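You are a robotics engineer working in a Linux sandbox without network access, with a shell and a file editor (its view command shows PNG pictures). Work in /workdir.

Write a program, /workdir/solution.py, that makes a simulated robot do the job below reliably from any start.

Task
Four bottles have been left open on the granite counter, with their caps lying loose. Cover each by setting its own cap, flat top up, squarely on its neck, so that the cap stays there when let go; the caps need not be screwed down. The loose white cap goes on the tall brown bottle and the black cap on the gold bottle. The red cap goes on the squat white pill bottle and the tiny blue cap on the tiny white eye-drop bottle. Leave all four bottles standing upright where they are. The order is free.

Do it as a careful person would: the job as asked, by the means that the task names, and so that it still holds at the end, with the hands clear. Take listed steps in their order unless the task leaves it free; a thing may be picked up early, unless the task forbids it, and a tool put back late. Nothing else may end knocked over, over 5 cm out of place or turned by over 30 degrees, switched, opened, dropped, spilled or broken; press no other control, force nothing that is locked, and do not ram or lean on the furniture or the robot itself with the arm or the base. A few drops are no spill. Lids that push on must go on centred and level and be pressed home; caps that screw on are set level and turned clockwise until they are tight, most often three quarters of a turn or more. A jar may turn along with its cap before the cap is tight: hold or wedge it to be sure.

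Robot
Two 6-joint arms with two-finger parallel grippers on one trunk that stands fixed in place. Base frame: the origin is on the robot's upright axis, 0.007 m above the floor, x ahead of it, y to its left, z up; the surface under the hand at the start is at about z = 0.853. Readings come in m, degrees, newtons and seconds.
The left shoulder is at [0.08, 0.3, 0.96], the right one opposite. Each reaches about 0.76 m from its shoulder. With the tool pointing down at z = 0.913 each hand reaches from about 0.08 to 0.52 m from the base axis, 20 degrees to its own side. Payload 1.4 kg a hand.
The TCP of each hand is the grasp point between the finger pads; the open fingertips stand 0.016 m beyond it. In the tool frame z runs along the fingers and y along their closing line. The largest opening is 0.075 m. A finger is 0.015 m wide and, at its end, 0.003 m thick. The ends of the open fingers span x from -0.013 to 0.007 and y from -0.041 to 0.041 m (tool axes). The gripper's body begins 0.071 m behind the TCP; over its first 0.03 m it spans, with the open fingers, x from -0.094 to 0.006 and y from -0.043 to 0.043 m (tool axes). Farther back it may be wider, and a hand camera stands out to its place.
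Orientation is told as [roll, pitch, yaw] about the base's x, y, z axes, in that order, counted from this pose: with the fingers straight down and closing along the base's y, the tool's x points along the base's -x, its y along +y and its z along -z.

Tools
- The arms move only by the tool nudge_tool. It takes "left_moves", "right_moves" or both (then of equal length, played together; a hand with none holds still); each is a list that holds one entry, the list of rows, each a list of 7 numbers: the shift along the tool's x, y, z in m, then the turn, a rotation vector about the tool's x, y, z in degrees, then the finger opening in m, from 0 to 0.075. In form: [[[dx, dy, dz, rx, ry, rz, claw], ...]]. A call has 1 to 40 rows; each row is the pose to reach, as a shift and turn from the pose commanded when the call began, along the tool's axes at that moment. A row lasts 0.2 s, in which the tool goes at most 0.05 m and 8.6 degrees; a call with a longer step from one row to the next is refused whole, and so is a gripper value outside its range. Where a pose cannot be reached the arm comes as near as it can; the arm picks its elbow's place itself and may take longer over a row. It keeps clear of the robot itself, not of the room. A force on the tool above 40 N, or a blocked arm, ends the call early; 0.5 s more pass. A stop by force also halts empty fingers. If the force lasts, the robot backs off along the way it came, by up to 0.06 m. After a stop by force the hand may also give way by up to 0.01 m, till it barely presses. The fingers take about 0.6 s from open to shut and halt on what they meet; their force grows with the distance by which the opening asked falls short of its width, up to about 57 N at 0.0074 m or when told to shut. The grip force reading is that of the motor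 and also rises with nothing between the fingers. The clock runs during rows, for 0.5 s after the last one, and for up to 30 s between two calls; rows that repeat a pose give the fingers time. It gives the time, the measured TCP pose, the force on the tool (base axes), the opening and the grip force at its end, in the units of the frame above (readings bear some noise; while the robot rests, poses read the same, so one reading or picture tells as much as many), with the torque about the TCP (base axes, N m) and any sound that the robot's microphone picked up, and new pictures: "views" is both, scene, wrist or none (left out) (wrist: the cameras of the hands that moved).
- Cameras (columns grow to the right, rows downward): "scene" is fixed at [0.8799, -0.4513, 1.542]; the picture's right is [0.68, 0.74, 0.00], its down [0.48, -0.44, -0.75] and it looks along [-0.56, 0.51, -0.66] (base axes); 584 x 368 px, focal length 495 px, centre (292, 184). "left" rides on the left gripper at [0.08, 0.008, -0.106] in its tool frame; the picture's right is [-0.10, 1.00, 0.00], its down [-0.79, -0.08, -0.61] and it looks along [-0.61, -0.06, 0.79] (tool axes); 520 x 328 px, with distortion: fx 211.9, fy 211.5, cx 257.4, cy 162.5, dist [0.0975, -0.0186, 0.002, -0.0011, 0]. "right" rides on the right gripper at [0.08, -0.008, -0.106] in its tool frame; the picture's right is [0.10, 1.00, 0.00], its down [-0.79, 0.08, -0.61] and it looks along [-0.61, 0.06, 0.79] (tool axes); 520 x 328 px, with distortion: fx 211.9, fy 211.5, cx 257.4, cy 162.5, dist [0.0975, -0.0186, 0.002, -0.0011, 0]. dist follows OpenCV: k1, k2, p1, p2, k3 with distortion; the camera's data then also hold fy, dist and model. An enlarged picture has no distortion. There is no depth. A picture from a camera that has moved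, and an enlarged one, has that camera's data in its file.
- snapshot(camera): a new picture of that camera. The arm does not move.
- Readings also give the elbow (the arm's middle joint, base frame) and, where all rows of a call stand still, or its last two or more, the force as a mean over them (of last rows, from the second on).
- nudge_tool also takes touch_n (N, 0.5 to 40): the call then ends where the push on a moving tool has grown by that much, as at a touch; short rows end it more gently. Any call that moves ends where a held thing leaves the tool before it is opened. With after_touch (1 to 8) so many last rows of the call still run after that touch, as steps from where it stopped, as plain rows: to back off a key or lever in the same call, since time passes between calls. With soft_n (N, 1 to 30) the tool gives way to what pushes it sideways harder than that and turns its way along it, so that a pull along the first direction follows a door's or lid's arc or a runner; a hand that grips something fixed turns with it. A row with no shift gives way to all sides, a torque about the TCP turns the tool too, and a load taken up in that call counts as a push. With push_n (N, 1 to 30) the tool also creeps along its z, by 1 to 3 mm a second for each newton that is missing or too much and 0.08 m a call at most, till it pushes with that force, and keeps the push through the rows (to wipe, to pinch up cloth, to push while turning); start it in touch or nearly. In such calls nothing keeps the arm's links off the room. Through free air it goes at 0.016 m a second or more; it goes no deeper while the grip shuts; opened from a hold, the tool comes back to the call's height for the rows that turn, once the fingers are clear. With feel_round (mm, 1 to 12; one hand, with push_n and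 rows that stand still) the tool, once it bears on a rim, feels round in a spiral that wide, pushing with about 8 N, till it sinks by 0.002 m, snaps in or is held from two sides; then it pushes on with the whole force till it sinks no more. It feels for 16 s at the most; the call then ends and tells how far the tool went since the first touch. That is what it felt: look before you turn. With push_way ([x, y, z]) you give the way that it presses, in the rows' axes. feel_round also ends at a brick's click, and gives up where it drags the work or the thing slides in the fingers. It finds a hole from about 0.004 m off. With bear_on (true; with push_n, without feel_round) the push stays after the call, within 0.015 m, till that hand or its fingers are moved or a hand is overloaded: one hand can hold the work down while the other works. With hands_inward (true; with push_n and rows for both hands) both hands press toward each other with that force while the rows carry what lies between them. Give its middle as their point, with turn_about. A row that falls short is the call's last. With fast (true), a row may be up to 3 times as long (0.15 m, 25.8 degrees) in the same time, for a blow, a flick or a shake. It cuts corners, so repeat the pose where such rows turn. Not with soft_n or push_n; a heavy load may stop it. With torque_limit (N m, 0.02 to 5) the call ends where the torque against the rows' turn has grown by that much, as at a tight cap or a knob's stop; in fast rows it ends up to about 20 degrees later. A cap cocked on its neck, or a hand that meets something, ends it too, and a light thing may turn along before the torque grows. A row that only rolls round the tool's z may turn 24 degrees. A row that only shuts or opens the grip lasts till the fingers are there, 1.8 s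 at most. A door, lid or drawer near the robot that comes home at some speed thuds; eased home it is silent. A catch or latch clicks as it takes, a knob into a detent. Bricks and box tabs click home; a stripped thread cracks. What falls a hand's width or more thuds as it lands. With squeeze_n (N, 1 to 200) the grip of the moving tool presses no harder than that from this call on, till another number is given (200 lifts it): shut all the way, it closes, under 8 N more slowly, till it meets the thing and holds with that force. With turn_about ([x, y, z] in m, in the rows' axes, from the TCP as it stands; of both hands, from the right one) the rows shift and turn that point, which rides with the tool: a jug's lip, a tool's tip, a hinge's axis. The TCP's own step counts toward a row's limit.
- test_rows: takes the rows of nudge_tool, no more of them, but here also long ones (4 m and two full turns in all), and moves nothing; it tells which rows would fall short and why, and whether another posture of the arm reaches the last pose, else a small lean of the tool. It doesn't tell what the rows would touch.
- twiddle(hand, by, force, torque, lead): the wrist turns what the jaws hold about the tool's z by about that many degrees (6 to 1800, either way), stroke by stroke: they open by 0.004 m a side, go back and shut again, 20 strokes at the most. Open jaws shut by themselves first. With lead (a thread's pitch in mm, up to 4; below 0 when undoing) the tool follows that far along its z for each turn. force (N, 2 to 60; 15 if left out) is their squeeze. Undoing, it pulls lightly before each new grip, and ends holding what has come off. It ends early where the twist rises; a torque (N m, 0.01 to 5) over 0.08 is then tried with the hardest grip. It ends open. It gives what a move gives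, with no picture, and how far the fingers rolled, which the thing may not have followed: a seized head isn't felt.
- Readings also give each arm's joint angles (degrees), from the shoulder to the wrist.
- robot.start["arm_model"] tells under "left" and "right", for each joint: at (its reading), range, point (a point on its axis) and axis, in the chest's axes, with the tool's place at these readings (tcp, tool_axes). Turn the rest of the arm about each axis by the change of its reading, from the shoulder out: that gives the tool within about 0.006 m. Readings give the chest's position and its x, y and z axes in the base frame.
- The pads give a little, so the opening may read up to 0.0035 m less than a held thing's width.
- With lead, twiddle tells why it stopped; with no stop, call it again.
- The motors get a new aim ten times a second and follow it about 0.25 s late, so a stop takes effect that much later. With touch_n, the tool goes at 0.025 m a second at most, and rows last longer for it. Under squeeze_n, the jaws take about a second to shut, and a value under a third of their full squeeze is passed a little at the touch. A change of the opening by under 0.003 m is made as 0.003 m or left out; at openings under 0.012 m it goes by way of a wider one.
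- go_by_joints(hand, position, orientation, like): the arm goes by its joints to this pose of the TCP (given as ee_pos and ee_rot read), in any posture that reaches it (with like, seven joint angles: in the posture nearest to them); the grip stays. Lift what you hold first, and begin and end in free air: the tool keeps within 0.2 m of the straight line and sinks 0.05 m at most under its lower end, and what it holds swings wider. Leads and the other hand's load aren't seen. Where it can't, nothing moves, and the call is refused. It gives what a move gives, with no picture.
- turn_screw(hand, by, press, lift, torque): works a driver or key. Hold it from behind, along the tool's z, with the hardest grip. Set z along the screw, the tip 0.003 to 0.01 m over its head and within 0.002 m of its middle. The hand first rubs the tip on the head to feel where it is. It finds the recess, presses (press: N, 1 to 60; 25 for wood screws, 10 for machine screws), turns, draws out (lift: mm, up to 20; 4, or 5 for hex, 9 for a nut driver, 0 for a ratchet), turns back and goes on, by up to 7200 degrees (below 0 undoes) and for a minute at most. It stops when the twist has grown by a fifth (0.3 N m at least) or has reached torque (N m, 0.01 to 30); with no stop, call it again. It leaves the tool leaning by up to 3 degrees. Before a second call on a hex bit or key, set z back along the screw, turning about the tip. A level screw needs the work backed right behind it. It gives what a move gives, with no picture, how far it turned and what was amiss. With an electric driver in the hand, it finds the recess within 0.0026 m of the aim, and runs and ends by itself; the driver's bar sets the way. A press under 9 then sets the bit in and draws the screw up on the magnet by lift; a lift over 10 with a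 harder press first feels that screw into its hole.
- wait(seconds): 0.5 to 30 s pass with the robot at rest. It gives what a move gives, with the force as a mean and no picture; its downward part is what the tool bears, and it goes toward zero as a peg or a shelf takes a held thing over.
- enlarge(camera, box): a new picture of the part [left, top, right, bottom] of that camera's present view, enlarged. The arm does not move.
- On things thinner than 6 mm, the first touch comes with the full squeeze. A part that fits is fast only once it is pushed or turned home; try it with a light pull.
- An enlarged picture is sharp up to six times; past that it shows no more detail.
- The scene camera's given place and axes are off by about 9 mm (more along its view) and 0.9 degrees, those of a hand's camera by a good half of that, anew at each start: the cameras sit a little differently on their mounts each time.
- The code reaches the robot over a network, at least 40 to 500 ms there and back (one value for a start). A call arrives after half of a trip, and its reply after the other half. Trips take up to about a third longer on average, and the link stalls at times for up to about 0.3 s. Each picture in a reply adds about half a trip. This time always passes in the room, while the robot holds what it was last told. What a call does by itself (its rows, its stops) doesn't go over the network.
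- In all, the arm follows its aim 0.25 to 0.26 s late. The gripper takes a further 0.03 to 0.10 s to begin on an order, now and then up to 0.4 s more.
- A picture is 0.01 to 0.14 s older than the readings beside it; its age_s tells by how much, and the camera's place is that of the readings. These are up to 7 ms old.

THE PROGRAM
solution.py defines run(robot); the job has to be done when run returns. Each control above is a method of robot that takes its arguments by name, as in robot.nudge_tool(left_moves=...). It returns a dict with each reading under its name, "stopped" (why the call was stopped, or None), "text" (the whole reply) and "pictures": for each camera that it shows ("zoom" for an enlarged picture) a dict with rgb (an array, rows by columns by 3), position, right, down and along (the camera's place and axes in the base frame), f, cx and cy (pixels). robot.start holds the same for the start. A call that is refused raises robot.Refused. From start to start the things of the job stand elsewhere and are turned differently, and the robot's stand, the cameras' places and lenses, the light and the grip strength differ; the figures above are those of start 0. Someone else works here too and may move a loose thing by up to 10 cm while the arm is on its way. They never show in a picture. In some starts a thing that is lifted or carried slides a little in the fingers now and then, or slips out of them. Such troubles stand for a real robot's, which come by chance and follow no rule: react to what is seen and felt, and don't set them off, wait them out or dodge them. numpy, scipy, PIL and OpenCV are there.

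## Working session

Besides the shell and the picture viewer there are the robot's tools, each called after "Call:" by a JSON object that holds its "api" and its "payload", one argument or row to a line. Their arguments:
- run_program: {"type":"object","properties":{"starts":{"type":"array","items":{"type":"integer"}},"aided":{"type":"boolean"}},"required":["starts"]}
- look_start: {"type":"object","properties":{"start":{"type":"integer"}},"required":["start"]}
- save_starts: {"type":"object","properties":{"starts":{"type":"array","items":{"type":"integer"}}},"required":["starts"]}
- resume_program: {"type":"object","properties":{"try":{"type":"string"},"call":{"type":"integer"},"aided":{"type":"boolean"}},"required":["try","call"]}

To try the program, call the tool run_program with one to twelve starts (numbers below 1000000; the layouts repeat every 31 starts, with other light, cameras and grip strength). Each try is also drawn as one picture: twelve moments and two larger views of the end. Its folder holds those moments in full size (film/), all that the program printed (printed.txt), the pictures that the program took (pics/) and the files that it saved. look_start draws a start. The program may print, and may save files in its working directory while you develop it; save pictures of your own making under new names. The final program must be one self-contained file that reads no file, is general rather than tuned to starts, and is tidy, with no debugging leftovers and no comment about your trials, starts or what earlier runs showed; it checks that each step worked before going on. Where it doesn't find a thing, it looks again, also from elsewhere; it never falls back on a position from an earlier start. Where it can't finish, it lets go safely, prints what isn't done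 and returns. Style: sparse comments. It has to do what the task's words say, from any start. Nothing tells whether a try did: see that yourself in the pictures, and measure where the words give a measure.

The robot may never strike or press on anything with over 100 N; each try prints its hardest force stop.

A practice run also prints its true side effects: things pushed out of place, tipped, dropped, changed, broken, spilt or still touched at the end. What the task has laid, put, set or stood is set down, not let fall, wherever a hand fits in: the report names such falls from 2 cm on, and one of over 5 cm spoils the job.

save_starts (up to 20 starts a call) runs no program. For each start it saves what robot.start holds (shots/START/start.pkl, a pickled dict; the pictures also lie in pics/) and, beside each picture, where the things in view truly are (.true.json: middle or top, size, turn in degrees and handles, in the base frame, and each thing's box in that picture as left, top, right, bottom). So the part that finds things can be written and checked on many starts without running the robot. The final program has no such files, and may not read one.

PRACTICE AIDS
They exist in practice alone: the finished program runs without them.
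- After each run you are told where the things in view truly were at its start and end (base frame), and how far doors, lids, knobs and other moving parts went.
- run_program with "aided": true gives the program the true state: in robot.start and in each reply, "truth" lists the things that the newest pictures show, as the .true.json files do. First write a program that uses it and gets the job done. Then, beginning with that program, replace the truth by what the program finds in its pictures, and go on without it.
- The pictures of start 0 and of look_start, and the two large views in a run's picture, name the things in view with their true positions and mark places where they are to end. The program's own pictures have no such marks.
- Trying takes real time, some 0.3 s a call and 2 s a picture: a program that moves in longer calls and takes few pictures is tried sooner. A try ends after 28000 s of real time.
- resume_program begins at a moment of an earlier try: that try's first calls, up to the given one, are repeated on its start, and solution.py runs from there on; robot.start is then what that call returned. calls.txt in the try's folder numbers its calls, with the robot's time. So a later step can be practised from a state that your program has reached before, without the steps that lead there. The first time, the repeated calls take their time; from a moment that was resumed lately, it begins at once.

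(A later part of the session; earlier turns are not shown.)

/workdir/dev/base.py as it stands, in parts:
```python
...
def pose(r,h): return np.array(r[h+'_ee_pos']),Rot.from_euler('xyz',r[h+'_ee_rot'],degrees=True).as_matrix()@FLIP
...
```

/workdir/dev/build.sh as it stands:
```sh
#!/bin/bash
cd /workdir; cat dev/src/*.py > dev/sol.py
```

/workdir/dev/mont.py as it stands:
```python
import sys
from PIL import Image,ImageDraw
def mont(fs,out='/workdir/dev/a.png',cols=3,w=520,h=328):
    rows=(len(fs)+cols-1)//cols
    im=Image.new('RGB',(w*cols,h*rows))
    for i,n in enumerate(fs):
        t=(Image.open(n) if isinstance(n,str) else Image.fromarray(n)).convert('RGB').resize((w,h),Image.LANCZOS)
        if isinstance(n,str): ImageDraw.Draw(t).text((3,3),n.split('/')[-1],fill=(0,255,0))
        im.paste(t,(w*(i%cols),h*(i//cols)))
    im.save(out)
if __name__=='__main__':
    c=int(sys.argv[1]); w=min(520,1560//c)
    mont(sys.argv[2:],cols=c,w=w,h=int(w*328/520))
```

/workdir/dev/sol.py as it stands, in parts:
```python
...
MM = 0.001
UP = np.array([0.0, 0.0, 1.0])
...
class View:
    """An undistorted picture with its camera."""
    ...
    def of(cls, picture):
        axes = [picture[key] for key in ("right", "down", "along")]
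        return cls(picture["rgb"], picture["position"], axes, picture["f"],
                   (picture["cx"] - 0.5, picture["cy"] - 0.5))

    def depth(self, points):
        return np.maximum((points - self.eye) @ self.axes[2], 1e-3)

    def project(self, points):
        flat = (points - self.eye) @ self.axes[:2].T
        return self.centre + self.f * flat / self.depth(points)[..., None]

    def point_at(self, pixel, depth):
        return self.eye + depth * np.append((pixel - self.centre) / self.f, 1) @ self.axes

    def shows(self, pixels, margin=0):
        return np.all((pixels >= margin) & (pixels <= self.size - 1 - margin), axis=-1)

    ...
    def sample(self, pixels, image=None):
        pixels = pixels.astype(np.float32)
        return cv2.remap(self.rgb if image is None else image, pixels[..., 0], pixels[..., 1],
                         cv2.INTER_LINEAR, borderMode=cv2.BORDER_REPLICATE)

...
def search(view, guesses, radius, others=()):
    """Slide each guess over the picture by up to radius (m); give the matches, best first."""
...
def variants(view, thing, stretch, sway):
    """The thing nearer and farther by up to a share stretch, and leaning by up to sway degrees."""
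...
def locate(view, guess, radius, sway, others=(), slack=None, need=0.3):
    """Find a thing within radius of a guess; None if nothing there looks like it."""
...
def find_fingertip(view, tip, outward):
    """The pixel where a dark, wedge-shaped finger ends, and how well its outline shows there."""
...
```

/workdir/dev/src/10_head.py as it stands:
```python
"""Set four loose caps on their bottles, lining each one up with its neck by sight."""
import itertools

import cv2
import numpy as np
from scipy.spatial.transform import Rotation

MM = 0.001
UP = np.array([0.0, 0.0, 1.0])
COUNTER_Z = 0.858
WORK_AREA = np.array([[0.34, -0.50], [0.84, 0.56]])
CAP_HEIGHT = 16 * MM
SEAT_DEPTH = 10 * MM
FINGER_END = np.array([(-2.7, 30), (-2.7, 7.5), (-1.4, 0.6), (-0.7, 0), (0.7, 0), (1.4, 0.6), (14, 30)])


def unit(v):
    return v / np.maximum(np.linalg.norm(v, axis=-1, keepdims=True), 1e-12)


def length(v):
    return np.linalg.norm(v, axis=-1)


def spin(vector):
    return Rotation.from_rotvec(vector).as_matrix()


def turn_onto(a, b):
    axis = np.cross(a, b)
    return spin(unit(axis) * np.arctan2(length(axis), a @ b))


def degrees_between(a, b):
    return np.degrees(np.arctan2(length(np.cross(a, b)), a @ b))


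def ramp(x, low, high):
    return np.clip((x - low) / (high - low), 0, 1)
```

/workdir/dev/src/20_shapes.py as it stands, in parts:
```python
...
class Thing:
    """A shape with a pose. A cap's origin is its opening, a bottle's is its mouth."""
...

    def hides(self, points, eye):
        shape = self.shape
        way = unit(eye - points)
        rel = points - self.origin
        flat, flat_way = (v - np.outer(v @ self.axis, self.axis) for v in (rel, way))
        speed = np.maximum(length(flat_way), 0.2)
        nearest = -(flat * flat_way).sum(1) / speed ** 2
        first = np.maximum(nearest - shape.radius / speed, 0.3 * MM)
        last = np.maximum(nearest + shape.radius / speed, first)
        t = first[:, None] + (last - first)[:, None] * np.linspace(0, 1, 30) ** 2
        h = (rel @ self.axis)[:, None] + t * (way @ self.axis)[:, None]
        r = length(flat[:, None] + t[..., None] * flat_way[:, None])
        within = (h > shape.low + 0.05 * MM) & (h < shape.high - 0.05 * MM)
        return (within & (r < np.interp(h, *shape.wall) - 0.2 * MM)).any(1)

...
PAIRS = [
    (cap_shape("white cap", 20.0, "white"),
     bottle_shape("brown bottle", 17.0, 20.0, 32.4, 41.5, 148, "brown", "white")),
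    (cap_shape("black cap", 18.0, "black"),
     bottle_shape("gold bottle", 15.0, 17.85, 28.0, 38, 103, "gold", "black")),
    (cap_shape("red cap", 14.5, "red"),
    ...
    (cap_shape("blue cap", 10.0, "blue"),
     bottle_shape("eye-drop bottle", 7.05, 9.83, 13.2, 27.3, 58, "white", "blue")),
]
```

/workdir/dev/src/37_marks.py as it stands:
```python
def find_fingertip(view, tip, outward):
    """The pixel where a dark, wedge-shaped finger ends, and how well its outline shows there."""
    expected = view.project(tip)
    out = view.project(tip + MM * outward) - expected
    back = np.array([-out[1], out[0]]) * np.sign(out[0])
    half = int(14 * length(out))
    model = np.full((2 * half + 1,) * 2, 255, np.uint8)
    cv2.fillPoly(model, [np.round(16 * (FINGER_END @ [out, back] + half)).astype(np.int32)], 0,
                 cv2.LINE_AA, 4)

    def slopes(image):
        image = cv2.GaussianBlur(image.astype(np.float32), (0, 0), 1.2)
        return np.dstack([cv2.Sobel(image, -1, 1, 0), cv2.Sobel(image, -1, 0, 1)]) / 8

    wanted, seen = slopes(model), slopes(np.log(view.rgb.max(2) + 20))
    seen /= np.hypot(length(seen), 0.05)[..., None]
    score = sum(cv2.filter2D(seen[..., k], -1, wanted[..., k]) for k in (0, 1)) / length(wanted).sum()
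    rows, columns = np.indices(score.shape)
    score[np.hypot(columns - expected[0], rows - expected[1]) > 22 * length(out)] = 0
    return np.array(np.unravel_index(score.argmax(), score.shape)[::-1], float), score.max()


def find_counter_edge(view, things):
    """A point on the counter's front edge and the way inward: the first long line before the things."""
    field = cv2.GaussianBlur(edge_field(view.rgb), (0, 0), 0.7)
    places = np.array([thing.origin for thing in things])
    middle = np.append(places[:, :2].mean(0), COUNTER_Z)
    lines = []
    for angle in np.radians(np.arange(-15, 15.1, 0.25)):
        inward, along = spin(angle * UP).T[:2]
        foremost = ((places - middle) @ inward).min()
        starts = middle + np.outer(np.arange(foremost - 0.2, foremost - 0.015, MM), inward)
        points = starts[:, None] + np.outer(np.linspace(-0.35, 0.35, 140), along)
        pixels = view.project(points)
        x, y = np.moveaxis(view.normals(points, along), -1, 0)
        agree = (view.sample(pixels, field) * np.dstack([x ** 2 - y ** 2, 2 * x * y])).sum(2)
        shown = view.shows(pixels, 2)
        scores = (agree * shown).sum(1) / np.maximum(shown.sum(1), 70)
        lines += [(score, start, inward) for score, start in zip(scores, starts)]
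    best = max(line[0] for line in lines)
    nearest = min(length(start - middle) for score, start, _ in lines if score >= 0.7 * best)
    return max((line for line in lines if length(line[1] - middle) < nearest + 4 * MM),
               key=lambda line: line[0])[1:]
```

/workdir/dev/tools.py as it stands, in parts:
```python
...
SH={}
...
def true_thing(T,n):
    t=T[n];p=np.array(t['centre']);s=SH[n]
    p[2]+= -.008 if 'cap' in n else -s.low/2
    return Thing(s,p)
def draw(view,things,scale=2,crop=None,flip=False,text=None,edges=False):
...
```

```bash
cd /workdir/dev; cat > t2.py <<'E'
from tools import *
from scipy.optimize import minimize
FLIP=np.diag([-1.,1,-1])
data=[]
for f in sorted(glob.glob('/workdir/runs/007_*/log.pkl')):
    L=pickle.load(open(f,'rb'))
    for l in L:
        if l['tag']=='tips':
            h=l['cam'];r=l['read'];p=np.array(r[h+'_ee_pos']);R=Rotation.from_euler('xyz',r[h+'_ee_rot'],degrees=True).as_matrix()@FLIP
            v=View.of(l['pic']);w=r[h+'_width']
            v=View(v.rgb,R.T@(v.eye-p),v.axes@R,v.f,v.centre)
            tips=np.array([[0.003,s*(w/2+.0027),.016] for s in (1,-1)])
            px,sc=zip(*[find_fingertip(v,t,np.array([0,np.sign(t[1]),0])) for t in tips])
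            seen=np.array([v.point_at(u,v.depth(t)) for u,t in zip(px,tips)])
            k=length(tips[0]-tips[1])/length(seen[0]-seen[1])
            v.eye=tips.mean(0)-k*(seen.mean(0)-v.eye)
            for t,u in zip(tips,px):
                s=np.sign(t[1])
                yy,zz=np.meshgrid(np.linspace(-10,20,301),np.linspace(-10,40,251))
                P=t+np.dstack([0*yy,s*yy,-zz])*MM
                data.append((h,s,v.sample(v.project(P)-v.project(t)+u)))
ims=[]
for h in ('left','right'):
    for s in (1,-1):
        im=np.median([d[2] for d in data if d[:2]==(h,s)],0)
        im=np.clip(im*1.5,0,255).astype(np.uint8);im[::50]=(0,255,0);im[:,::50]=(0,255,0);ims.append(im)
mont(ims,cols=4,w=301,h=251)
E
python t2.py
```

```text
(no output)
```

View /workdir/dev/a.png

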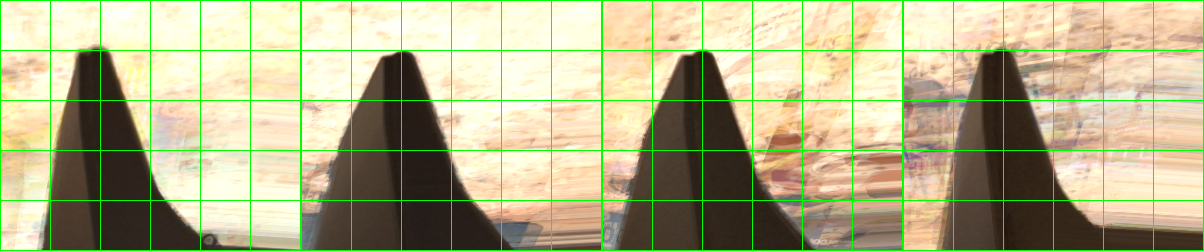

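```bash
cd /workdir/dev; python - <<'E'
p='src/37_marks.py';s=open(p).read()
a=s.index('def find_fingertip');b=s.index('    def slopes')
s=s[:a]+'''def find_fingertip(view, tip):
    """The pixel where a dark finger ends, near where it should. All is in the tool's axes."""
    expected, per_mm = view.project(tip), MM * view.f / view.depth(tip)
    corners = view.project(tip + FINGER_END * (1, np.sign(tip[1]), 1)) - expected
    half = int(14 * per_mm)
    model = np.full((2 * half + 1,) * 2, 255, np.uint8)
    cv2.fillPoly(model, [np.round(16 * (corners + half)).astype(np.int32)], 0, cv2.LINE_AA, 4)

'''+s[b:]
s=s.replace("22 * length(out)","22 * per_mm")
open(p,'w').write(s)
p='src/10_head.py';s=open(p).read()
import re
s=re.sub(r"FINGER_END = .*\n","FINGER_END = MM * np.array([(-17, -1.7, -25), (-15, -1.7, -4), (-1, -1.7, 0), (0, -0.5, 0),\n                            (0, 1, 0), (0, 1.5, -1), (0, 5.3, -25), (0, 9, -33)])\n",s)
open(p,'w').write(s)
s=open('t1.py').read()
s=s.replace(",np.array([0,np.sign(t[1]),0])","").replace("w/2+.0027","w/2+.0021").replace("[0.003,s*","[0.005,s*")
open('t1.py','w').write(s)
E
./build.sh; python t1.py
```

```text
7_start1 left [3.9 1.6 3.6] 0.23 [0.9  0.78]
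7_start1 right [ 5.5 -3.7 -0.9] 1.09 [0.67 0.58]
_start10 left [ 4.1 -2.4 -1.5] 1.34 [0.8  0.83]
_start10 right [ 3.2  2.3 -2.6] -0.16 [0.73 0.77]
_start14 left [-1.4  2.3 -3. ] -0.11 [0.91 0.87]
_start14 right [-0.7 -0.5 -1.5] -0.21 [0.92 0.8 ]
_start16 left [ -0.2  -0.6 -19.3] 0.84 [0.81 0.8 ]
_start16 right [ 5.1 -4.5 -4.4] 0.55 [0.84 0.84]
_start19 left [-2.3  1.8 -0.9] -0.48 [0.86 0.78]
_start19 right [ 3.7 -2.6 -1.9] 0.85 [0.72 0.61]
_start21 left [ -1.6  -5.5 -10.4] 1.33 [0.87 0.8 ]
_start21 right [ 5.1  4.  -4.6] 1.38 [0.82 0.82]
_start27 left [1.7 3.  7.7] 0.41 [0.88 0.73]
_start27 right [ 1.5 -0.8 -6.5] -0.53 [0.77 0.84]
7_start3 left [-0.1  1.2 -4. ] 0.42 [0.88 0.78]
7_start3 right [-2.8 -1.6  6.6] -3.83 [0.83 0.64]
_start35 left [ 2.2 -2.9  1.8] 0.71 [0.84 0.83]
_start35 right [0.  1.3 8.1] -0.74 [0.73 0.86]
_start38 left [-0.2  0.5  1.7] -0.47 [0.91 0.82]
_start38 right [ 1.5  0.9 -5.2] 0.63 [0.85 0.77]
7_start6 left [-1.3  2.1 -0.9] 0.51 [0.85 0.89]
7_start6 right [ 3.7 -4.3 -7.4] 0.64 [0.86 0.83]
7_start8 left [12.5  1.1  2.1] 3.6 [0.82 0.6 ]
7_start8 right [ 0.1 -2.9 -7.7] -2.3 [0.77 0.73]
[ 1.8  -0.42 -2.13] [3.3  2.6  5.89]
```

```bash
cd /workdir/dev; sed -i 's/^mont(\[ims.*/mont([ims[i] for i in (2,10,11,15,22,23)],cols=3)/' t1.py; python t1.py >/dev/null
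```

```text
(no output)
```

View /workdir/dev/a.png

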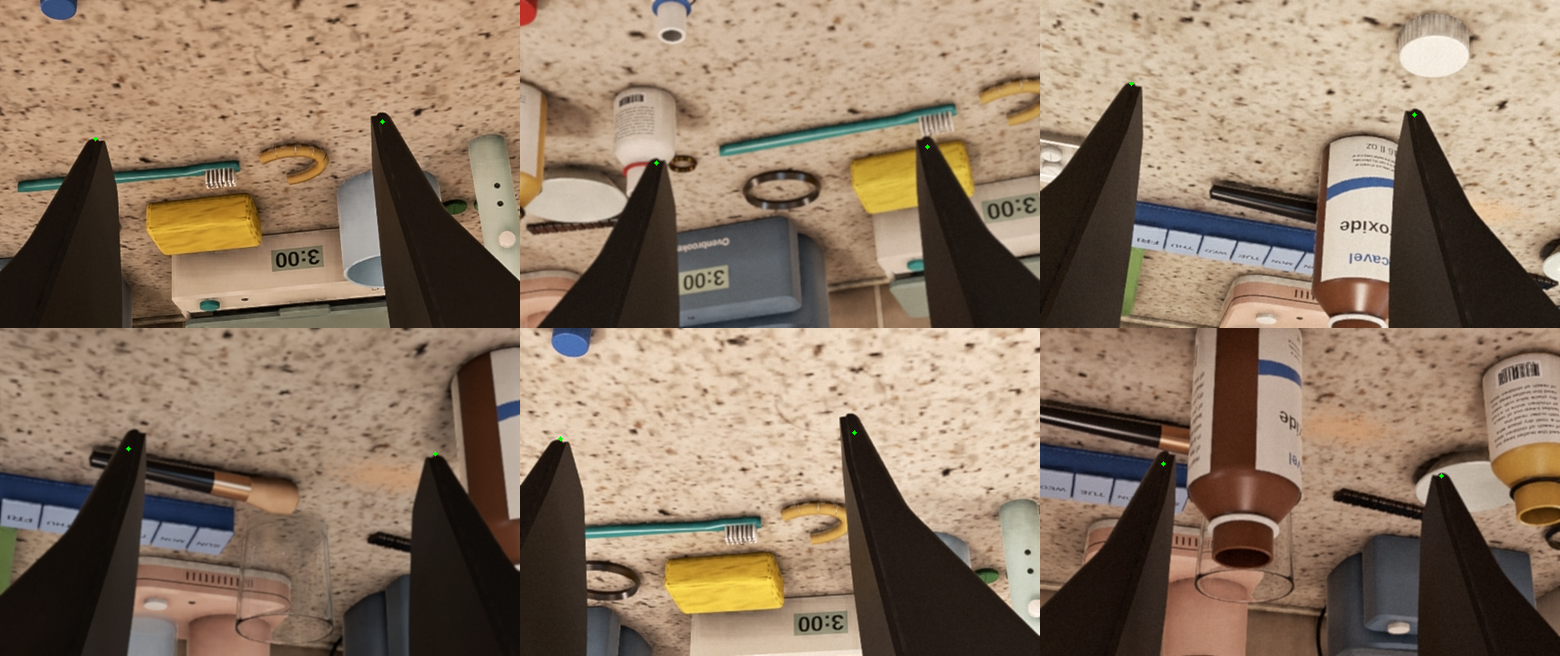

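```bash
cd /workdir/dev; python - <<'E'
p='src/37_marks.py';s=open(p).read()
s=s.replace("    seen /= np.hypot","    wanted /= 1 + length(np.indices(model.shape).T - half)[..., None] / (1.5 * per_mm)\n    seen /= np.hypot")
s=s.replace("def find_counter_edge",'''def find_camera(view, opening):
    """Where a hand camera must sit to see the fingertips as it does, and how well they show."""
    tips = np.array([(5 * MM, side * (opening / 2 + 2.1 * MM), 16 * MM) for side in (1, -1)])
    for _ in range(2):
        pixels, scores = zip(*(find_fingertip(view, tip) for tip in tips))
        seen = np.array([view.point_at(pixel, view.depth(tip)) for pixel, tip in zip(pixels, tips)])
        scale = length(tips[0] - tips[1]) / max(length(seen[0] - seen[1]), MM)
        view.eye = tips.mean(0) - np.clip(scale, 0.75, 1.25) * (seen.mean(0) - view.eye)
    return view.eye, min(scores)


def find_counter_edge''')
open(p,'w').write(s)
E
./build.sh; cat > t1.py <<'E'
from tools import *
FLIP=np.diag([-1.,1,-1])
ims=[];D=[]
for f in sorted(glob.glob('/workdir/runs/007_*/log.pkl')):
    L=pickle.load(open(f,'rb'))
    for l in L:
        if l['tag']=='tips':
            h=l['cam'];r=l['read'];p=np.array(r[h+'_ee_pos']);R=Rotation.from_euler('xyz',r[h+'_ee_rot'],degrees=True).as_matrix()@FLIP
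            v=View.of(l['pic']);w=r[h+'_width']
            v=View(v.rgb,R.T@(v.eye-p),v.axes@R,v.f,v.centre);e0=v.eye
            eye,sc=find_camera(v,w)
            tips=np.array([[0.005,s*(w/2+.0021),.016] for s in (1,-1)])
            print(h[0],(v.axes@(eye-e0)*1000).round(1),round(sc,2),length(find_fingertip(v,tips[0])[0]-v.project(tips[0])).round(1),end=' | ');D.append(v.axes@(eye-e0)*1000)
    print()
print(np.mean(D,0),np.std(D,0))
E
python t1.py
```

```text
l [3.9 1.4 3.7] 0.9 1.4 | r [ 5.4 -3.7 -0.3] 0.55 1.3 | 
l [ 4.2 -1.9 -1.7] 0.87 0.7 | r [ 3.2  2.1 -2.7] 0.74 1.4 | 
l [-1.4  2.3 -3.1] 0.9 0.7 | r [-0.8 -0.3 -2. ] 0.82 0.6 | 
l [ -0.3   1.3 -21.7] 0.86 1.4 | r [ 5.2 -4.3 -4.1] 0.88 0.7 | 
l [-2.3  1.8 -1. ] 0.82 0.2 | r [ 3.6 -2.4 -1.5] 0.69 0.6 | 
l [ -1.5  -4.4 -11.4] 0.87 0.7 | r [ 5.1  4.4 -5.4] 0.89 1.0 | 
l [1.7 2.6 7.8] 0.87 0.2 | r [ 1.4 -0.4 -7. ] 0.81 0.8 | 
l [-0.1  1.3 -4. ] 0.82 0.5 | r [-3.5 -0.   3.4] 0.63 0.6 | 
l [ 2.3 -2.8  1.5] 0.86 0.3 | r [0.1 1.  8.6] 0.83 1.9 | 
l [-0.2  0.5  1.7] 0.85 1.3 | r [ 1.5  1.1 -5.3] 0.82 1.1 | 
l [-1.4  2.2 -1.4] 0.83 1.2 | r [ 3.7 -3.9 -7.5] 0.83 0.5 | 
l [13.   2.5  1.1] 0.81 0.2 | r [-0.1 -1.8 -9.1] 0.7 1.0 | 
[ 1.78 -0.06 -2.55] [3.42 2.47 6.18]
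```

```bash
cd /workdir/dev; cat > src/40_arm.py <<'E'
# ---------------------------------------------------------------- arm geometry

class Pose:
    def __init__(self, place, axes):
        self.place, self.axes = np.array(place, float), np.array(axes, float)

    @classmethod
    def of(cls, place, angles):
        turn = Rotation.from_euler("xyz", angles, degrees=True).as_matrix()
        return cls(place, turn * (-1, 1, -1))

    @classmethod
    def tilted(cls, place, tilt, heading):
        return cls.of(place, (0, -tilt, heading))

    def points(self, local):
        return self.place + local @ self.axes.T

    def carry(self, thing):
        return thing.moved(self.place, self.axes)

    def inverse(self):
        return Pose(-self.place @ self.axes, self.axes.T)

    def moved(self, shift, turn=np.eye(3)):
        return Pose(self.place + shift, turn @ self.axes)

    def twisted(self, twist):
        return self.moved(twist[:3], spin(twist[3:]))

    def twist_to(self, other):
        turn = Rotation.from_matrix(other.axes @ self.axes.T).as_rotvec()
        return np.r_[other.place - self.place, turn]

    def steps_to(self, other, stride, swing=5.0):
        twist = self.twist_to(other)
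        count = 1 + int(max(length(twist[:3]) / stride, np.degrees(length(twist[3:])) / swing))
        return [self.twisted(twist * (k + 1) / count) for k in range(count)]


def arm_base(side):
    return np.array([0.06, 0.3 * side, 0.96])


def posture(side, pose):
    """The six joint angles for a tool pose, and how much farther the arm could stretch."""
    x, y, z = pose.points(np.array([-0.0435, 0, -0.1665])) - arm_base(side)
    yaw = np.arctan2(y, x)
    outward, across, upward = spin(-yaw * UP) @ pose.axes
    pitch = np.pi - np.arctan2(outward[2], -upward[2])
    out, up = np.hypot(x, y) - 0.02 - 0.074 * np.sin(pitch), z - 0.074 * np.cos(pitch)
    upper, fore = 0.264, 0.2522
    bend = np.arccos(np.clip((out ** 2 + up ** 2 - upper ** 2 - fore ** 2) / (2 * upper * fore), -1, 1))
    shoulder = np.arctan2(out, up) - np.arctan2(fore * np.sin(bend), upper + fore * np.cos(bend))
    angles = (yaw, shoulder, bend, pitch - shoulder - bend, np.arcsin(across[2]), np.arctan2(*across[:2]))
    return np.degrees(angles), upper + fore - np.hypot(out, up)


def tool_pose(side, angles):
    yaw, shoulder, bend, wrist, swing, roll = np.radians(angles)
    pitches, links = np.cumsum([shoulder, bend, wrist]), np.array([0.264, 0.2522, 0.074])
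    centre = spin(yaw * UP) @ (0.02 + links @ np.sin(pitches), 0, links @ np.cos(pitches))
    axes = Rotation.from_euler("ZYX", (yaw, pitches[2], -swing)).as_matrix() @ spin(roll * UP)
    return Pose(arm_base(side) + centre + axes @ (0.0435, 0, 0.1665), axes)


def leeway(side, pose):
    """Degrees to the nearest joint limit; 3 mm of stretch count as one."""
    (_, shoulder, bend, wrist, swing, roll), stretch = posture(side, pose)
    return min(stretch / (3 * MM), 60 + shoulder, 145 - bend, 88 - abs(wrist), 88 - abs(swing),
               118 - abs(roll))


def block(near, far, count):
    """Points through a tapering block. Each end is (z, x from, x to, y from, y to) in mm."""
    ends = np.linspace(near, far, count[2])
    return MM * np.array([(x, y, end[0]) for end in ends for x in np.linspace(*end[1:3], count[0])
                          for y in np.linspace(*end[3:], count[1])])


FINGER = np.r_[block((16, -10, 6, 0, 4), (-15, -25, 7, 0, 11), (3, 2, 4)),
               block((-26, -39, 7, 0, 17), (-60, -80, 7, 0, 35), (4, 3, 4))]
PALM = np.r_[block((-68, -94, 6, -55, 55), (-100, -94, 6, -55, 55), (5, 7, 3)),
             block((-120, -85, 0, -40, 40), (-200, -85, 0, -40, 40), (3, 5, 5)),
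             block((-105, 15, 55, -8, 8), (-135, 15, 55, -8, 8), (3, 2, 2)),
             block((-98, 68, 100, -22, 22), (-130, 68, 100, -22, 22), (3, 4, 3))]


def past_corner(a, b):
    """Signed distance from the region where both a and b are negative."""
    return np.hypot(np.maximum(a, 0), np.maximum(b, 0)) + np.minimum(np.maximum(a, b), 0)


def gap_to(thing, points):
    shape, rel = thing.shape, points - thing.origin
    if thing.axis[2] < 0.9:
        centre = (shape.low + shape.high) / 2 * thing.axis
        return length(rel - centre).min() - np.hypot(shape.radius, (shape.high - shape.low) / 2)
    r, h = (np.r_[v, (v[1:] + v[:-1]) / 2] for v in (shape.r, shape.h))
    return past_corner(length(rel[:, :2])[:, None] - r, rel[:, 2:] - h).min()


E
./build.sh; cat > t1.py <<'E'
from tools import *
L=pickle.load(open('/workdir/runs/006_start5/log.pkl','rb'))
for l in L[::9]:
    h=l['cam']
    if h=='scene': continue
    r=l['read'];P=Pose.of(r[h+'_ee_pos'],r[h+'_ee_rot']);s=1 if h=='left' else -1
    q,st=posture(s,P)
    print(q,np.array(r[h+'_joint angles'])[[0,1,3,4,5,6]]-[0,0,13.76,-13.76,90,0],round(st,3),abs(tool_pose(s,q).twist_to(P)).max())
E
python t1.py
```

```text
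[-1.56 18.71 82.56 47.93 -0.37  0.12] [ 1.6  18.8  82.44 47.96 -0.3  -0.1 ] 0.128 1.5935049222689872e-16
[ 1.34 49.68 21.62 77.49  0.22  0.12] [-1.4  50.   21.04 77.76  0.2  -0.2 ] 0.009 1.3173624298904493e-16
[ 1.07 46.9  36.39 67.01  0.07  0.06] [-1.1  47.   36.14 67.06  0.1   0.  ] 0.026 1.5585273594852525e-16
[-14.84  47.73  31.89  58.97  -0.17   0.2 ] [14.8  47.9  31.54 59.06 -0.3  -0.2 ] 0.02 3.2069786560519437e-16
[-15.48  45.44  37.37  53.29   0.04  -0.56] [15.5  45.6  36.94 53.46  0.1   0.6 ] 0.027 3.8271523304293047e-16
[31.44 23.97 48.52 62.01  0.07  0.03] [31.5  24.1  48.24 62.16  0.    0.1 ] 0.046 2.220446049250313e-16
[28.64 44.76 33.16 56.37 -0.45  0.73] [28.6  45.   32.74 56.56  0.4   0.8 ] 0.021 2.888276879793794e-17
[ 10.06  16.63 111.01  -5.45   1.59   0.51] [ 10.    16.7  110.84  -5.24  -1.6    0.5 ] 0.224 2.420616919676838e-16
```

```bash
cd /workdir/dev; cat > src/50_hand.py <<'E'
# ---------------------------------------------------------------- cameras and hands

class Trouble(Exception):
    """A step did not work out; the job goes on from a fresh look."""


class Camera:
    pose = Pose(np.zeros(3), np.eye(3))

    def __init__(self, robot, name):
        self.robot, self.name = robot, name
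        picture = robot.start["pictures"][name]
        self.lens = View.of(picture)
        self.bulge = picture.get("dist", (0, 0))[:2]
        self.mount = self.pose.inverse().points(self.lens.eye)
        self.mount_axes = self.lens.axes @ self.pose.axes

    def placed(self, view, pose=None):
        pose = pose or self.pose
        view.eye, view.axes = pose.points(self.mount), self.mount_axes @ pose.axes.T
        return view

    @property
    def eye(self):
        return self.pose.points(self.mount)

    def pixel_of(self, point):
        lens = self.placed(self.lens)
        offset = lens.project(point) - lens.centre
        square = min(offset @ offset / lens.f ** 2, 2.0)
        return lens.centre + offset * (1 + self.bulge[0] * square + self.bulge[1] * square ** 2)

    def covers(self, point):
        return self.lens.shows(self.pixel_of(point), 8)

    def shoot(self, pixel, zoom):
        size = self.lens.size / zoom
        corner = np.clip(pixel - size / 2, 0, self.lens.size - size)
        reply = self.robot.enlarge(camera=self.name, box=np.r_[corner, corner + size].round(2).tolist())
        return self.placed(View.of(reply["pictures"]["zoom"]))

    def close_up(self, point, radius):
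        lens = self.placed(self.lens)
        zoom = lens.size[1] / 2 * lens.depth(point) / (radius * lens.f)
        return self.shoot(self.pixel_of(point), np.clip(zoom, 1, 6))

    def doubt_at(self, point):
        return 0.0

    def register(self, seen, known, error):
        """Correct the camera's pose by a thing of known place; False if the two can't agree."""
        return False


class Hand(Camera):
    """An arm's tool. What its camera sees of known things corrects the pose that the motors read."""

    def __init__(self, robot, name, side):
        self.name, self.side = name, side
        self.shift, self.lean = np.zeros(3), np.eye(3)
        self.doubt = np.diag([20 * MM, 20 * MM, 10 * MM, *np.radians([4, 4, 4])]) ** 2
        self.note(robot.start)
        self.aim, self.opening = self.read, self.width
        self.load = None
        super().__init__(robot, name)

    def note(self, reply):
        self.read = Pose.of(reply[self.name + "_ee_pos"], reply[self.name + "_ee_rot"])
        self.width = reply[self.name + "_width"]

    @property
    def pose(self):
        return self.read.moved(self.shift, self.lean)

    def as_read(self, pose):
        return pose.moved(-self.shift, self.lean.T)

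    def leeway(self, pose):
        return leeway(self.side, self.as_read(pose))

    def sway_at(self, point):
        return np.c_[np.eye(3), np.cross(point - self.pose.place, np.eye(3))]

    def doubt_at(self, point):
        sway = self.sway_at(point)
        return np.sqrt(np.linalg.eigvalsh(sway @ self.doubt @ sway.T)[-1])

    def register(self, seen, known, error):
        sight = seen.middle - self.eye
        sway = np.r_[self.sway_at(seen.middle), np.c_[np.zeros((3, 3)), np.cross(seen.axis, np.eye(3))]]
        miss = np.r_[known.middle - seen.middle, known.axis - seen.axis]
        noise = np.diag([error] * 3 + [np.radians(4 if seen.shape in CAPS else 1.5)] * 3) ** 2
        noise[:3, :3] += np.outer(sight, sight) * (0.02 / seen.support) ** 2
        weight = np.linalg.inv(sway @ self.doubt @ sway.T + noise)
        if miss @ weight @ miss > 30:
            return False
        gain = self.doubt @ sway.T @ weight
        change = gain @ miss
        self.shift, self.lean = self.shift + change[:3], spin(change[3:]) @ self.lean
        self.doubt -= gain @ sway @ self.doubt
        return True

    def calibrate(self):
        places = []
        for opening in (0.06, 0.045, 0.03, 0.052, 0.038):
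            self.grip(opening)
            view = self.close_up(self.pose.points(np.array([0, 0, 0.012])), 0.032)
            place, score = find_camera(self.placed(view, Camera.pose), self.width)
            if score > 0.5:
                places.append(place)
            if len(places) == 3:
                break
        if places:
            self.mount = np.median(places, axis=0)

    def play(self, aims, **options):
        """Command a row for each pose, given as the motors read it."""
        for first in range(0, len(aims), 40):
            batch, before = aims[first:first + 40], self.read
            twists = [self.aim.twist_to(aim).reshape(2, 3) @ self.aim.axes for aim in batch]
            rows = [np.r_[shift, np.degrees(turn), self.opening].tolist() for shift, turn in twists]
            reply = self.robot.nudge_tool(**{self.name + "_moves": [rows]}, **options)
            self.note(reply)
            way, turn = length(before.twist_to(self.read).reshape(2, 3))
            way += 0.2 * turn
            self.doubt += np.diag([0.7 * MM + 0.03 * way] * 3 + [0.003 + 0.15 * way] * 3) ** 2
            astray = reply["stopped"] or length(batch[-1].place - self.read.place) > 25 * MM
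            self.aim = self.read if astray else batch[-1]
            if reply["stopped"]:
                raise Trouble(f"the {self.name} arm was stopped: {reply['stopped']}")

    def follow(self, poses, stride=0.025):
        aims = [self.aim]
        for pose in poses:
            aims += aims[-1].steps_to(self.as_read(pose), stride)
        self.play(aims[1:] + aims[-1:])

    def settle(self, pose, learn=0.5):
        """Go to a pose with a dying tremor, which frees the joints of their friction."""
        goal = self.as_read(pose)
        angles = posture(self.side, goal)[0]
        tremor = tool_pose(self.side, angles).twist_to(tool_pose(self.side, angles + STICTION))
        shake = [goal.twisted(tremor * size * (-1) ** k) for k, size in enumerate(np.linspace(1.5, 0, 20))]
        self.play(self.aim.steps_to(goal, 0.01) + shake)
        self.aim = self.aim.twisted(learn * self.aim.twist_to(self.read))

    def grip(self, opening, **options):
        self.opening = opening
        self.play([self.aim] * 3, **options)


E
cat > src/60_world.py <<'E'
# ---------------------------------------------------------------- the counter

def resting_height(thing):
    shape, upright = thing.shape, abs(thing.axis[2]) > 0.7
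    return COUNTER_Z + (shape.focus - shape.low if upright else shape.radius)


def resting(shape, middle, axis=UP):
    """The shape at rest on the counter, under or over the given point."""
    thing = Thing(shape, middle - shape.focus * axis, axis)
    return thing.moved((resting_height(thing) - middle[2]) * UP)


def along_sight(eye, point, height):
    return eye + (point - eye) * (height - eye[2]) / (point[2] - eye[2])


class Counter:
    """What stands where, as the scene camera sees it."""

    def __init__(self):
        self.things = {}
        self.edge = np.zeros(3), np.array([1.0, 0, 0])

    def others(self, *shapes):
        return [thing for shape, thing in self.things.items() if shape not in shapes]

    def screens(self, eye, thing, radius=0.0):
        """The other things that may stand between the eye and this one."""
        line = np.linspace(thing.middle, eye, 60)
        return [other for other in self.others(thing.shape)
                if gap_to(other, line) < thing.shape.span + radius]

    def sight(self, camera, guess, radius=12 * MM):
        radius += 3 * camera.doubt_at(guess.middle)
        view = camera.close_up(guess.middle, 1.3 * guess.shape.span + radius)
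        slack = max(radius, 0.04 * length(guess.middle - view.eye))
        return locate(view, guess, radius, 3, self.screens(view.eye, guess, radius), slack, need=0.4)

    def enter(self, camera, seen):
        """Note a thing's place, weighing its apparent size against the counter's height."""
        sight = seen.middle - camera.eye
        drop = resting_height(seen) - seen.middle[2]
        middle = seen.middle + sight * drop * sight[2] / (sight[2] ** 2 + 0.12 ** 2)
        self.things[seen.shape] = resting(seen.shape, middle)

    def candidates(self, view, shape):
        spacing = 0.13 * view.f
        height = resting(shape, np.zeros(3)).middle[2]
        grid = [(np.arange(n) + 0.5) * size / n for size in view.size for n in [np.ceil(size / spacing)]]
        for pixel in itertools.product(*grid):
            middle = along_sight(view.eye, view.point_at(np.array(pixel), 1), height)
            radius = 0.075 * view.depth(middle)
            if radius > 5 * MM and length(middle[:2] - np.clip(middle[:2], *WORK_AREA)) < radius:
                guess = resting(shape, middle)
                stretch = 0.05 * (unit(view.eye - middle)[2] < 0.65)
                yield search(view, variants(view, guess, stretch, 0), radius)[0]

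    def scan(self, camera, shapes):
        """Look all over the counter for the shapes; give those that were not found."""
        views = [camera.shoot(camera.lens.size * corner, 1.75) for corner in np.ndindex(2, 2)]
        missing = []
        for shape in shapes:
            found = sorted((thing for view in views for thing in self.candidates(view, shape)),
                           key=lambda thing: -thing.support)
            checked = []
            for _ in range(4):
                if not found or found[0].support < 0.1 or any(t.support > 0.7 for t in checked):
                    break
                checked += filter(None, [self.sight(camera, found[0], 12 * MM - 3 * camera.doubt_at(found[0].middle))])
                found = [thing for thing in found
                         if degrees_between(thing.middle - camera.eye, found[0].middle - camera.eye) > 1.2]
            if checked:
                self.enter(camera, max(checked, key=lambda thing: thing.support))
            else:
                missing.append(shape)
        return missing

    def clearance(self, pose, opening, load=None, ignore=()):
        """How far a hand at this pose keeps from the things and the counter."""
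        finger = FINGER + (0, opening / 2, 0)
        parts = [PALM, finger, finger * (1, -1, 1)]
        if load:
            parts.append(load.rim())
        points = pose.points(np.concatenate(parts))
        palm = points[:len(PALM)]
        gap = past_corner((self.edge[0] - palm) @ self.edge[1], palm[:, 2] - COUNTER_Z).min() + 10 * MM
        for thing in self.others(*ignore):
            near = length(points[:, :2] - thing.origin[:2]) < thing.shape.radius + ROOMY
            near &= points[:, 2] < thing.origin[2] + CAP_HEIGHT + ROOMY
            if near.any():
                gap = min(gap, gap_to(thing, points[near]))
        return min(gap, ROOMY)


E
python - <<'E'
p='src/10_head.py';s=open(p).read()
s=s.replace("FINGER_END =","ROOMY = 45 * MM\nSTICTION = np.array([0.3, 0.8, -0.7, 0.5, -0.4, 0.4])\nFINGER_END =")
open(p,'w').write(s)
p='src/20_shapes.py';s=open(p).read()
s=s.replace('''    def hides(self''','''    def rim(self):
        angle = np.linspace(0, 2 * np.pi, 12, False)
        ring = self.shape.radius * np.c_[np.cos(angle), np.sin(angle), 0 * angle]
        return self.origin + ring @ turn_onto(UP, self.axis).T

    def hides(self''')
s=s.replace('''"white", "blue")),
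]
''','''"white", "blue")),
]
CAPS, BOTTLES = map(list, zip(*PAIRS))
''')
open(p,'w').write(s)
E
./build.sh; cat > t1.py <<'E'
from tools import *
import time
# offline candidate ranking on the 007 tiles
for f in sorted(glob.glob('/workdir/runs/007_*/log.pkl')):
    L=pickle.load(open(f,'rb'));T=L[0]['truth']
    views=[View.of(l['pic']) for l in L if l['tag']=='tile' and l['cam']=='scene']
    C=Counter();t0=time.time();o=[]
    for n,sh in SH.items():
        found=sorted((t for v in views for t in C.candidates(v,sh)),key=lambda t:-t.support)
        tt=true_thing(T,n);e=views[0].eye
        ok=[degrees_between(t.middle-e,tt.middle-e)<2.6 for t in found]
        o.append('%.2f/%.2f'%(max([t.support for t,k in zip(found,ok) if k]+[0]),max([t.support for t,k in zip(found,ok) if not k])))
    print(f[-10:-8],*o,len(found),round(time.time()-t0,1))
E
python t1.py
```

```text
t1 0.67/0.10 0.65/0.56 0.32/0.06 0.33/0.38 0.66/0.23 0.88/0.47 0.52/0.22 0.85/0.32 32 5.1
10 0.42/0.10 0.56/0.53 0.62/0.08 0.91/0.69 0.38/0.06 0.42/0.25 0.46/0.19 0.49/0.42 30 5.0
14 0.69/0.16 0.51/0.54 0.59/0.06 0.84/0.52 0.14/0.16 0.70/0.28 0.40/0.15 0.69/0.45 33 4.3
16 0.61/0.13 0.60/0.46 0.45/0.09 0.91/0.56 0.52/0.19 0.80/0.38 0.43/0.13 0.65/0.51 38 4.5
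19 0.21/0.11 0.29/0.54 0.39/0.14 0.32/0.44 0.46/0.11 0.49/0.34 0.55/0.17 0.78/0.31 31 5.0
21 0.73/0.11 0.62/0.63 0.23/0.08 0.93/0.53 0.39/0.26 0.87/0.34 0.36/0.20 0.79/0.27 26 3.3
27 0.58/0.09 0.84/0.78 0.34/0.06 0.33/0.78 0.47/0.08 0.35/0.47 0.27/0.14 0.71/0.31 38 4.1
t3 0.67/0.08 0.45/0.56 0.49/0.07 0.00/0.50 0.59/0.16 0.91/0.31 0.46/0.15 0.84/0.37 29 5.8
35 0.76/0.07 0.65/0.60 0.43/0.05 0.91/0.45 0.49/0.11 0.49/0.41 0.43/0.09 0.28/0.29 30 4.1
38 0.58/0.10 0.63/0.62 0.55/0.08 0.92/0.74 0.41/0.10 0.82/0.31 0.52/0.12 0.66/0.20 25 3.1
t6 0.76/0.09 0.56/0.49 0.35/0.07 0.31/0.43 0.45/0.07 0.37/0.29 0.65/0.19 0.85/0.34 29 4.5
t8 0.62/0.12 0.68/0.64 0.58/0.05 0.89/0.79 0.51/0.20 0.75/0.45 0.43/0.13 0.78/0.56 36 4.4
```

```bash
cd /workdir/dev; cat > t2.py <<'E'
from tools import *
ims=[]
for s,n in ((27,'fish oil cap'),(27,'peroxide cap'),(19,'peroxide cap'),(10,'pain relief cap'),(35,'eye drops cap'),(14,'pain relief')):
    L=pickle.load(open(f'/workdir/runs/007_start{s}/log.pkl','rb'));T=L[0]['truth']
    views=[View.of(l['pic']) for l in L if l['tag']=='tile' and l['cam']=='scene']
    C=Counter();sh=SH[n]
    found=sorted(((t,v) for v in views for t in C.candidates(v,sh)),key=lambda t:-t[0].support)
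    tt=true_thing(T,n);e=views[0].eye
    ok=[degrees_between(t.middle-e,tt.middle-e)<2.6 for t,v in found]
    for t,v in [x for x,k in zip(found,ok) if k][:1]+[x for x,k in zip(found,ok) if not k][:3]:
        ims.append(draw(v,[t],4,crop=2.2,text='%.2f'%t.support))
mont(ims,cols=8,w=190,h=190)
E
python t2.py
```

```text
(no output)
```

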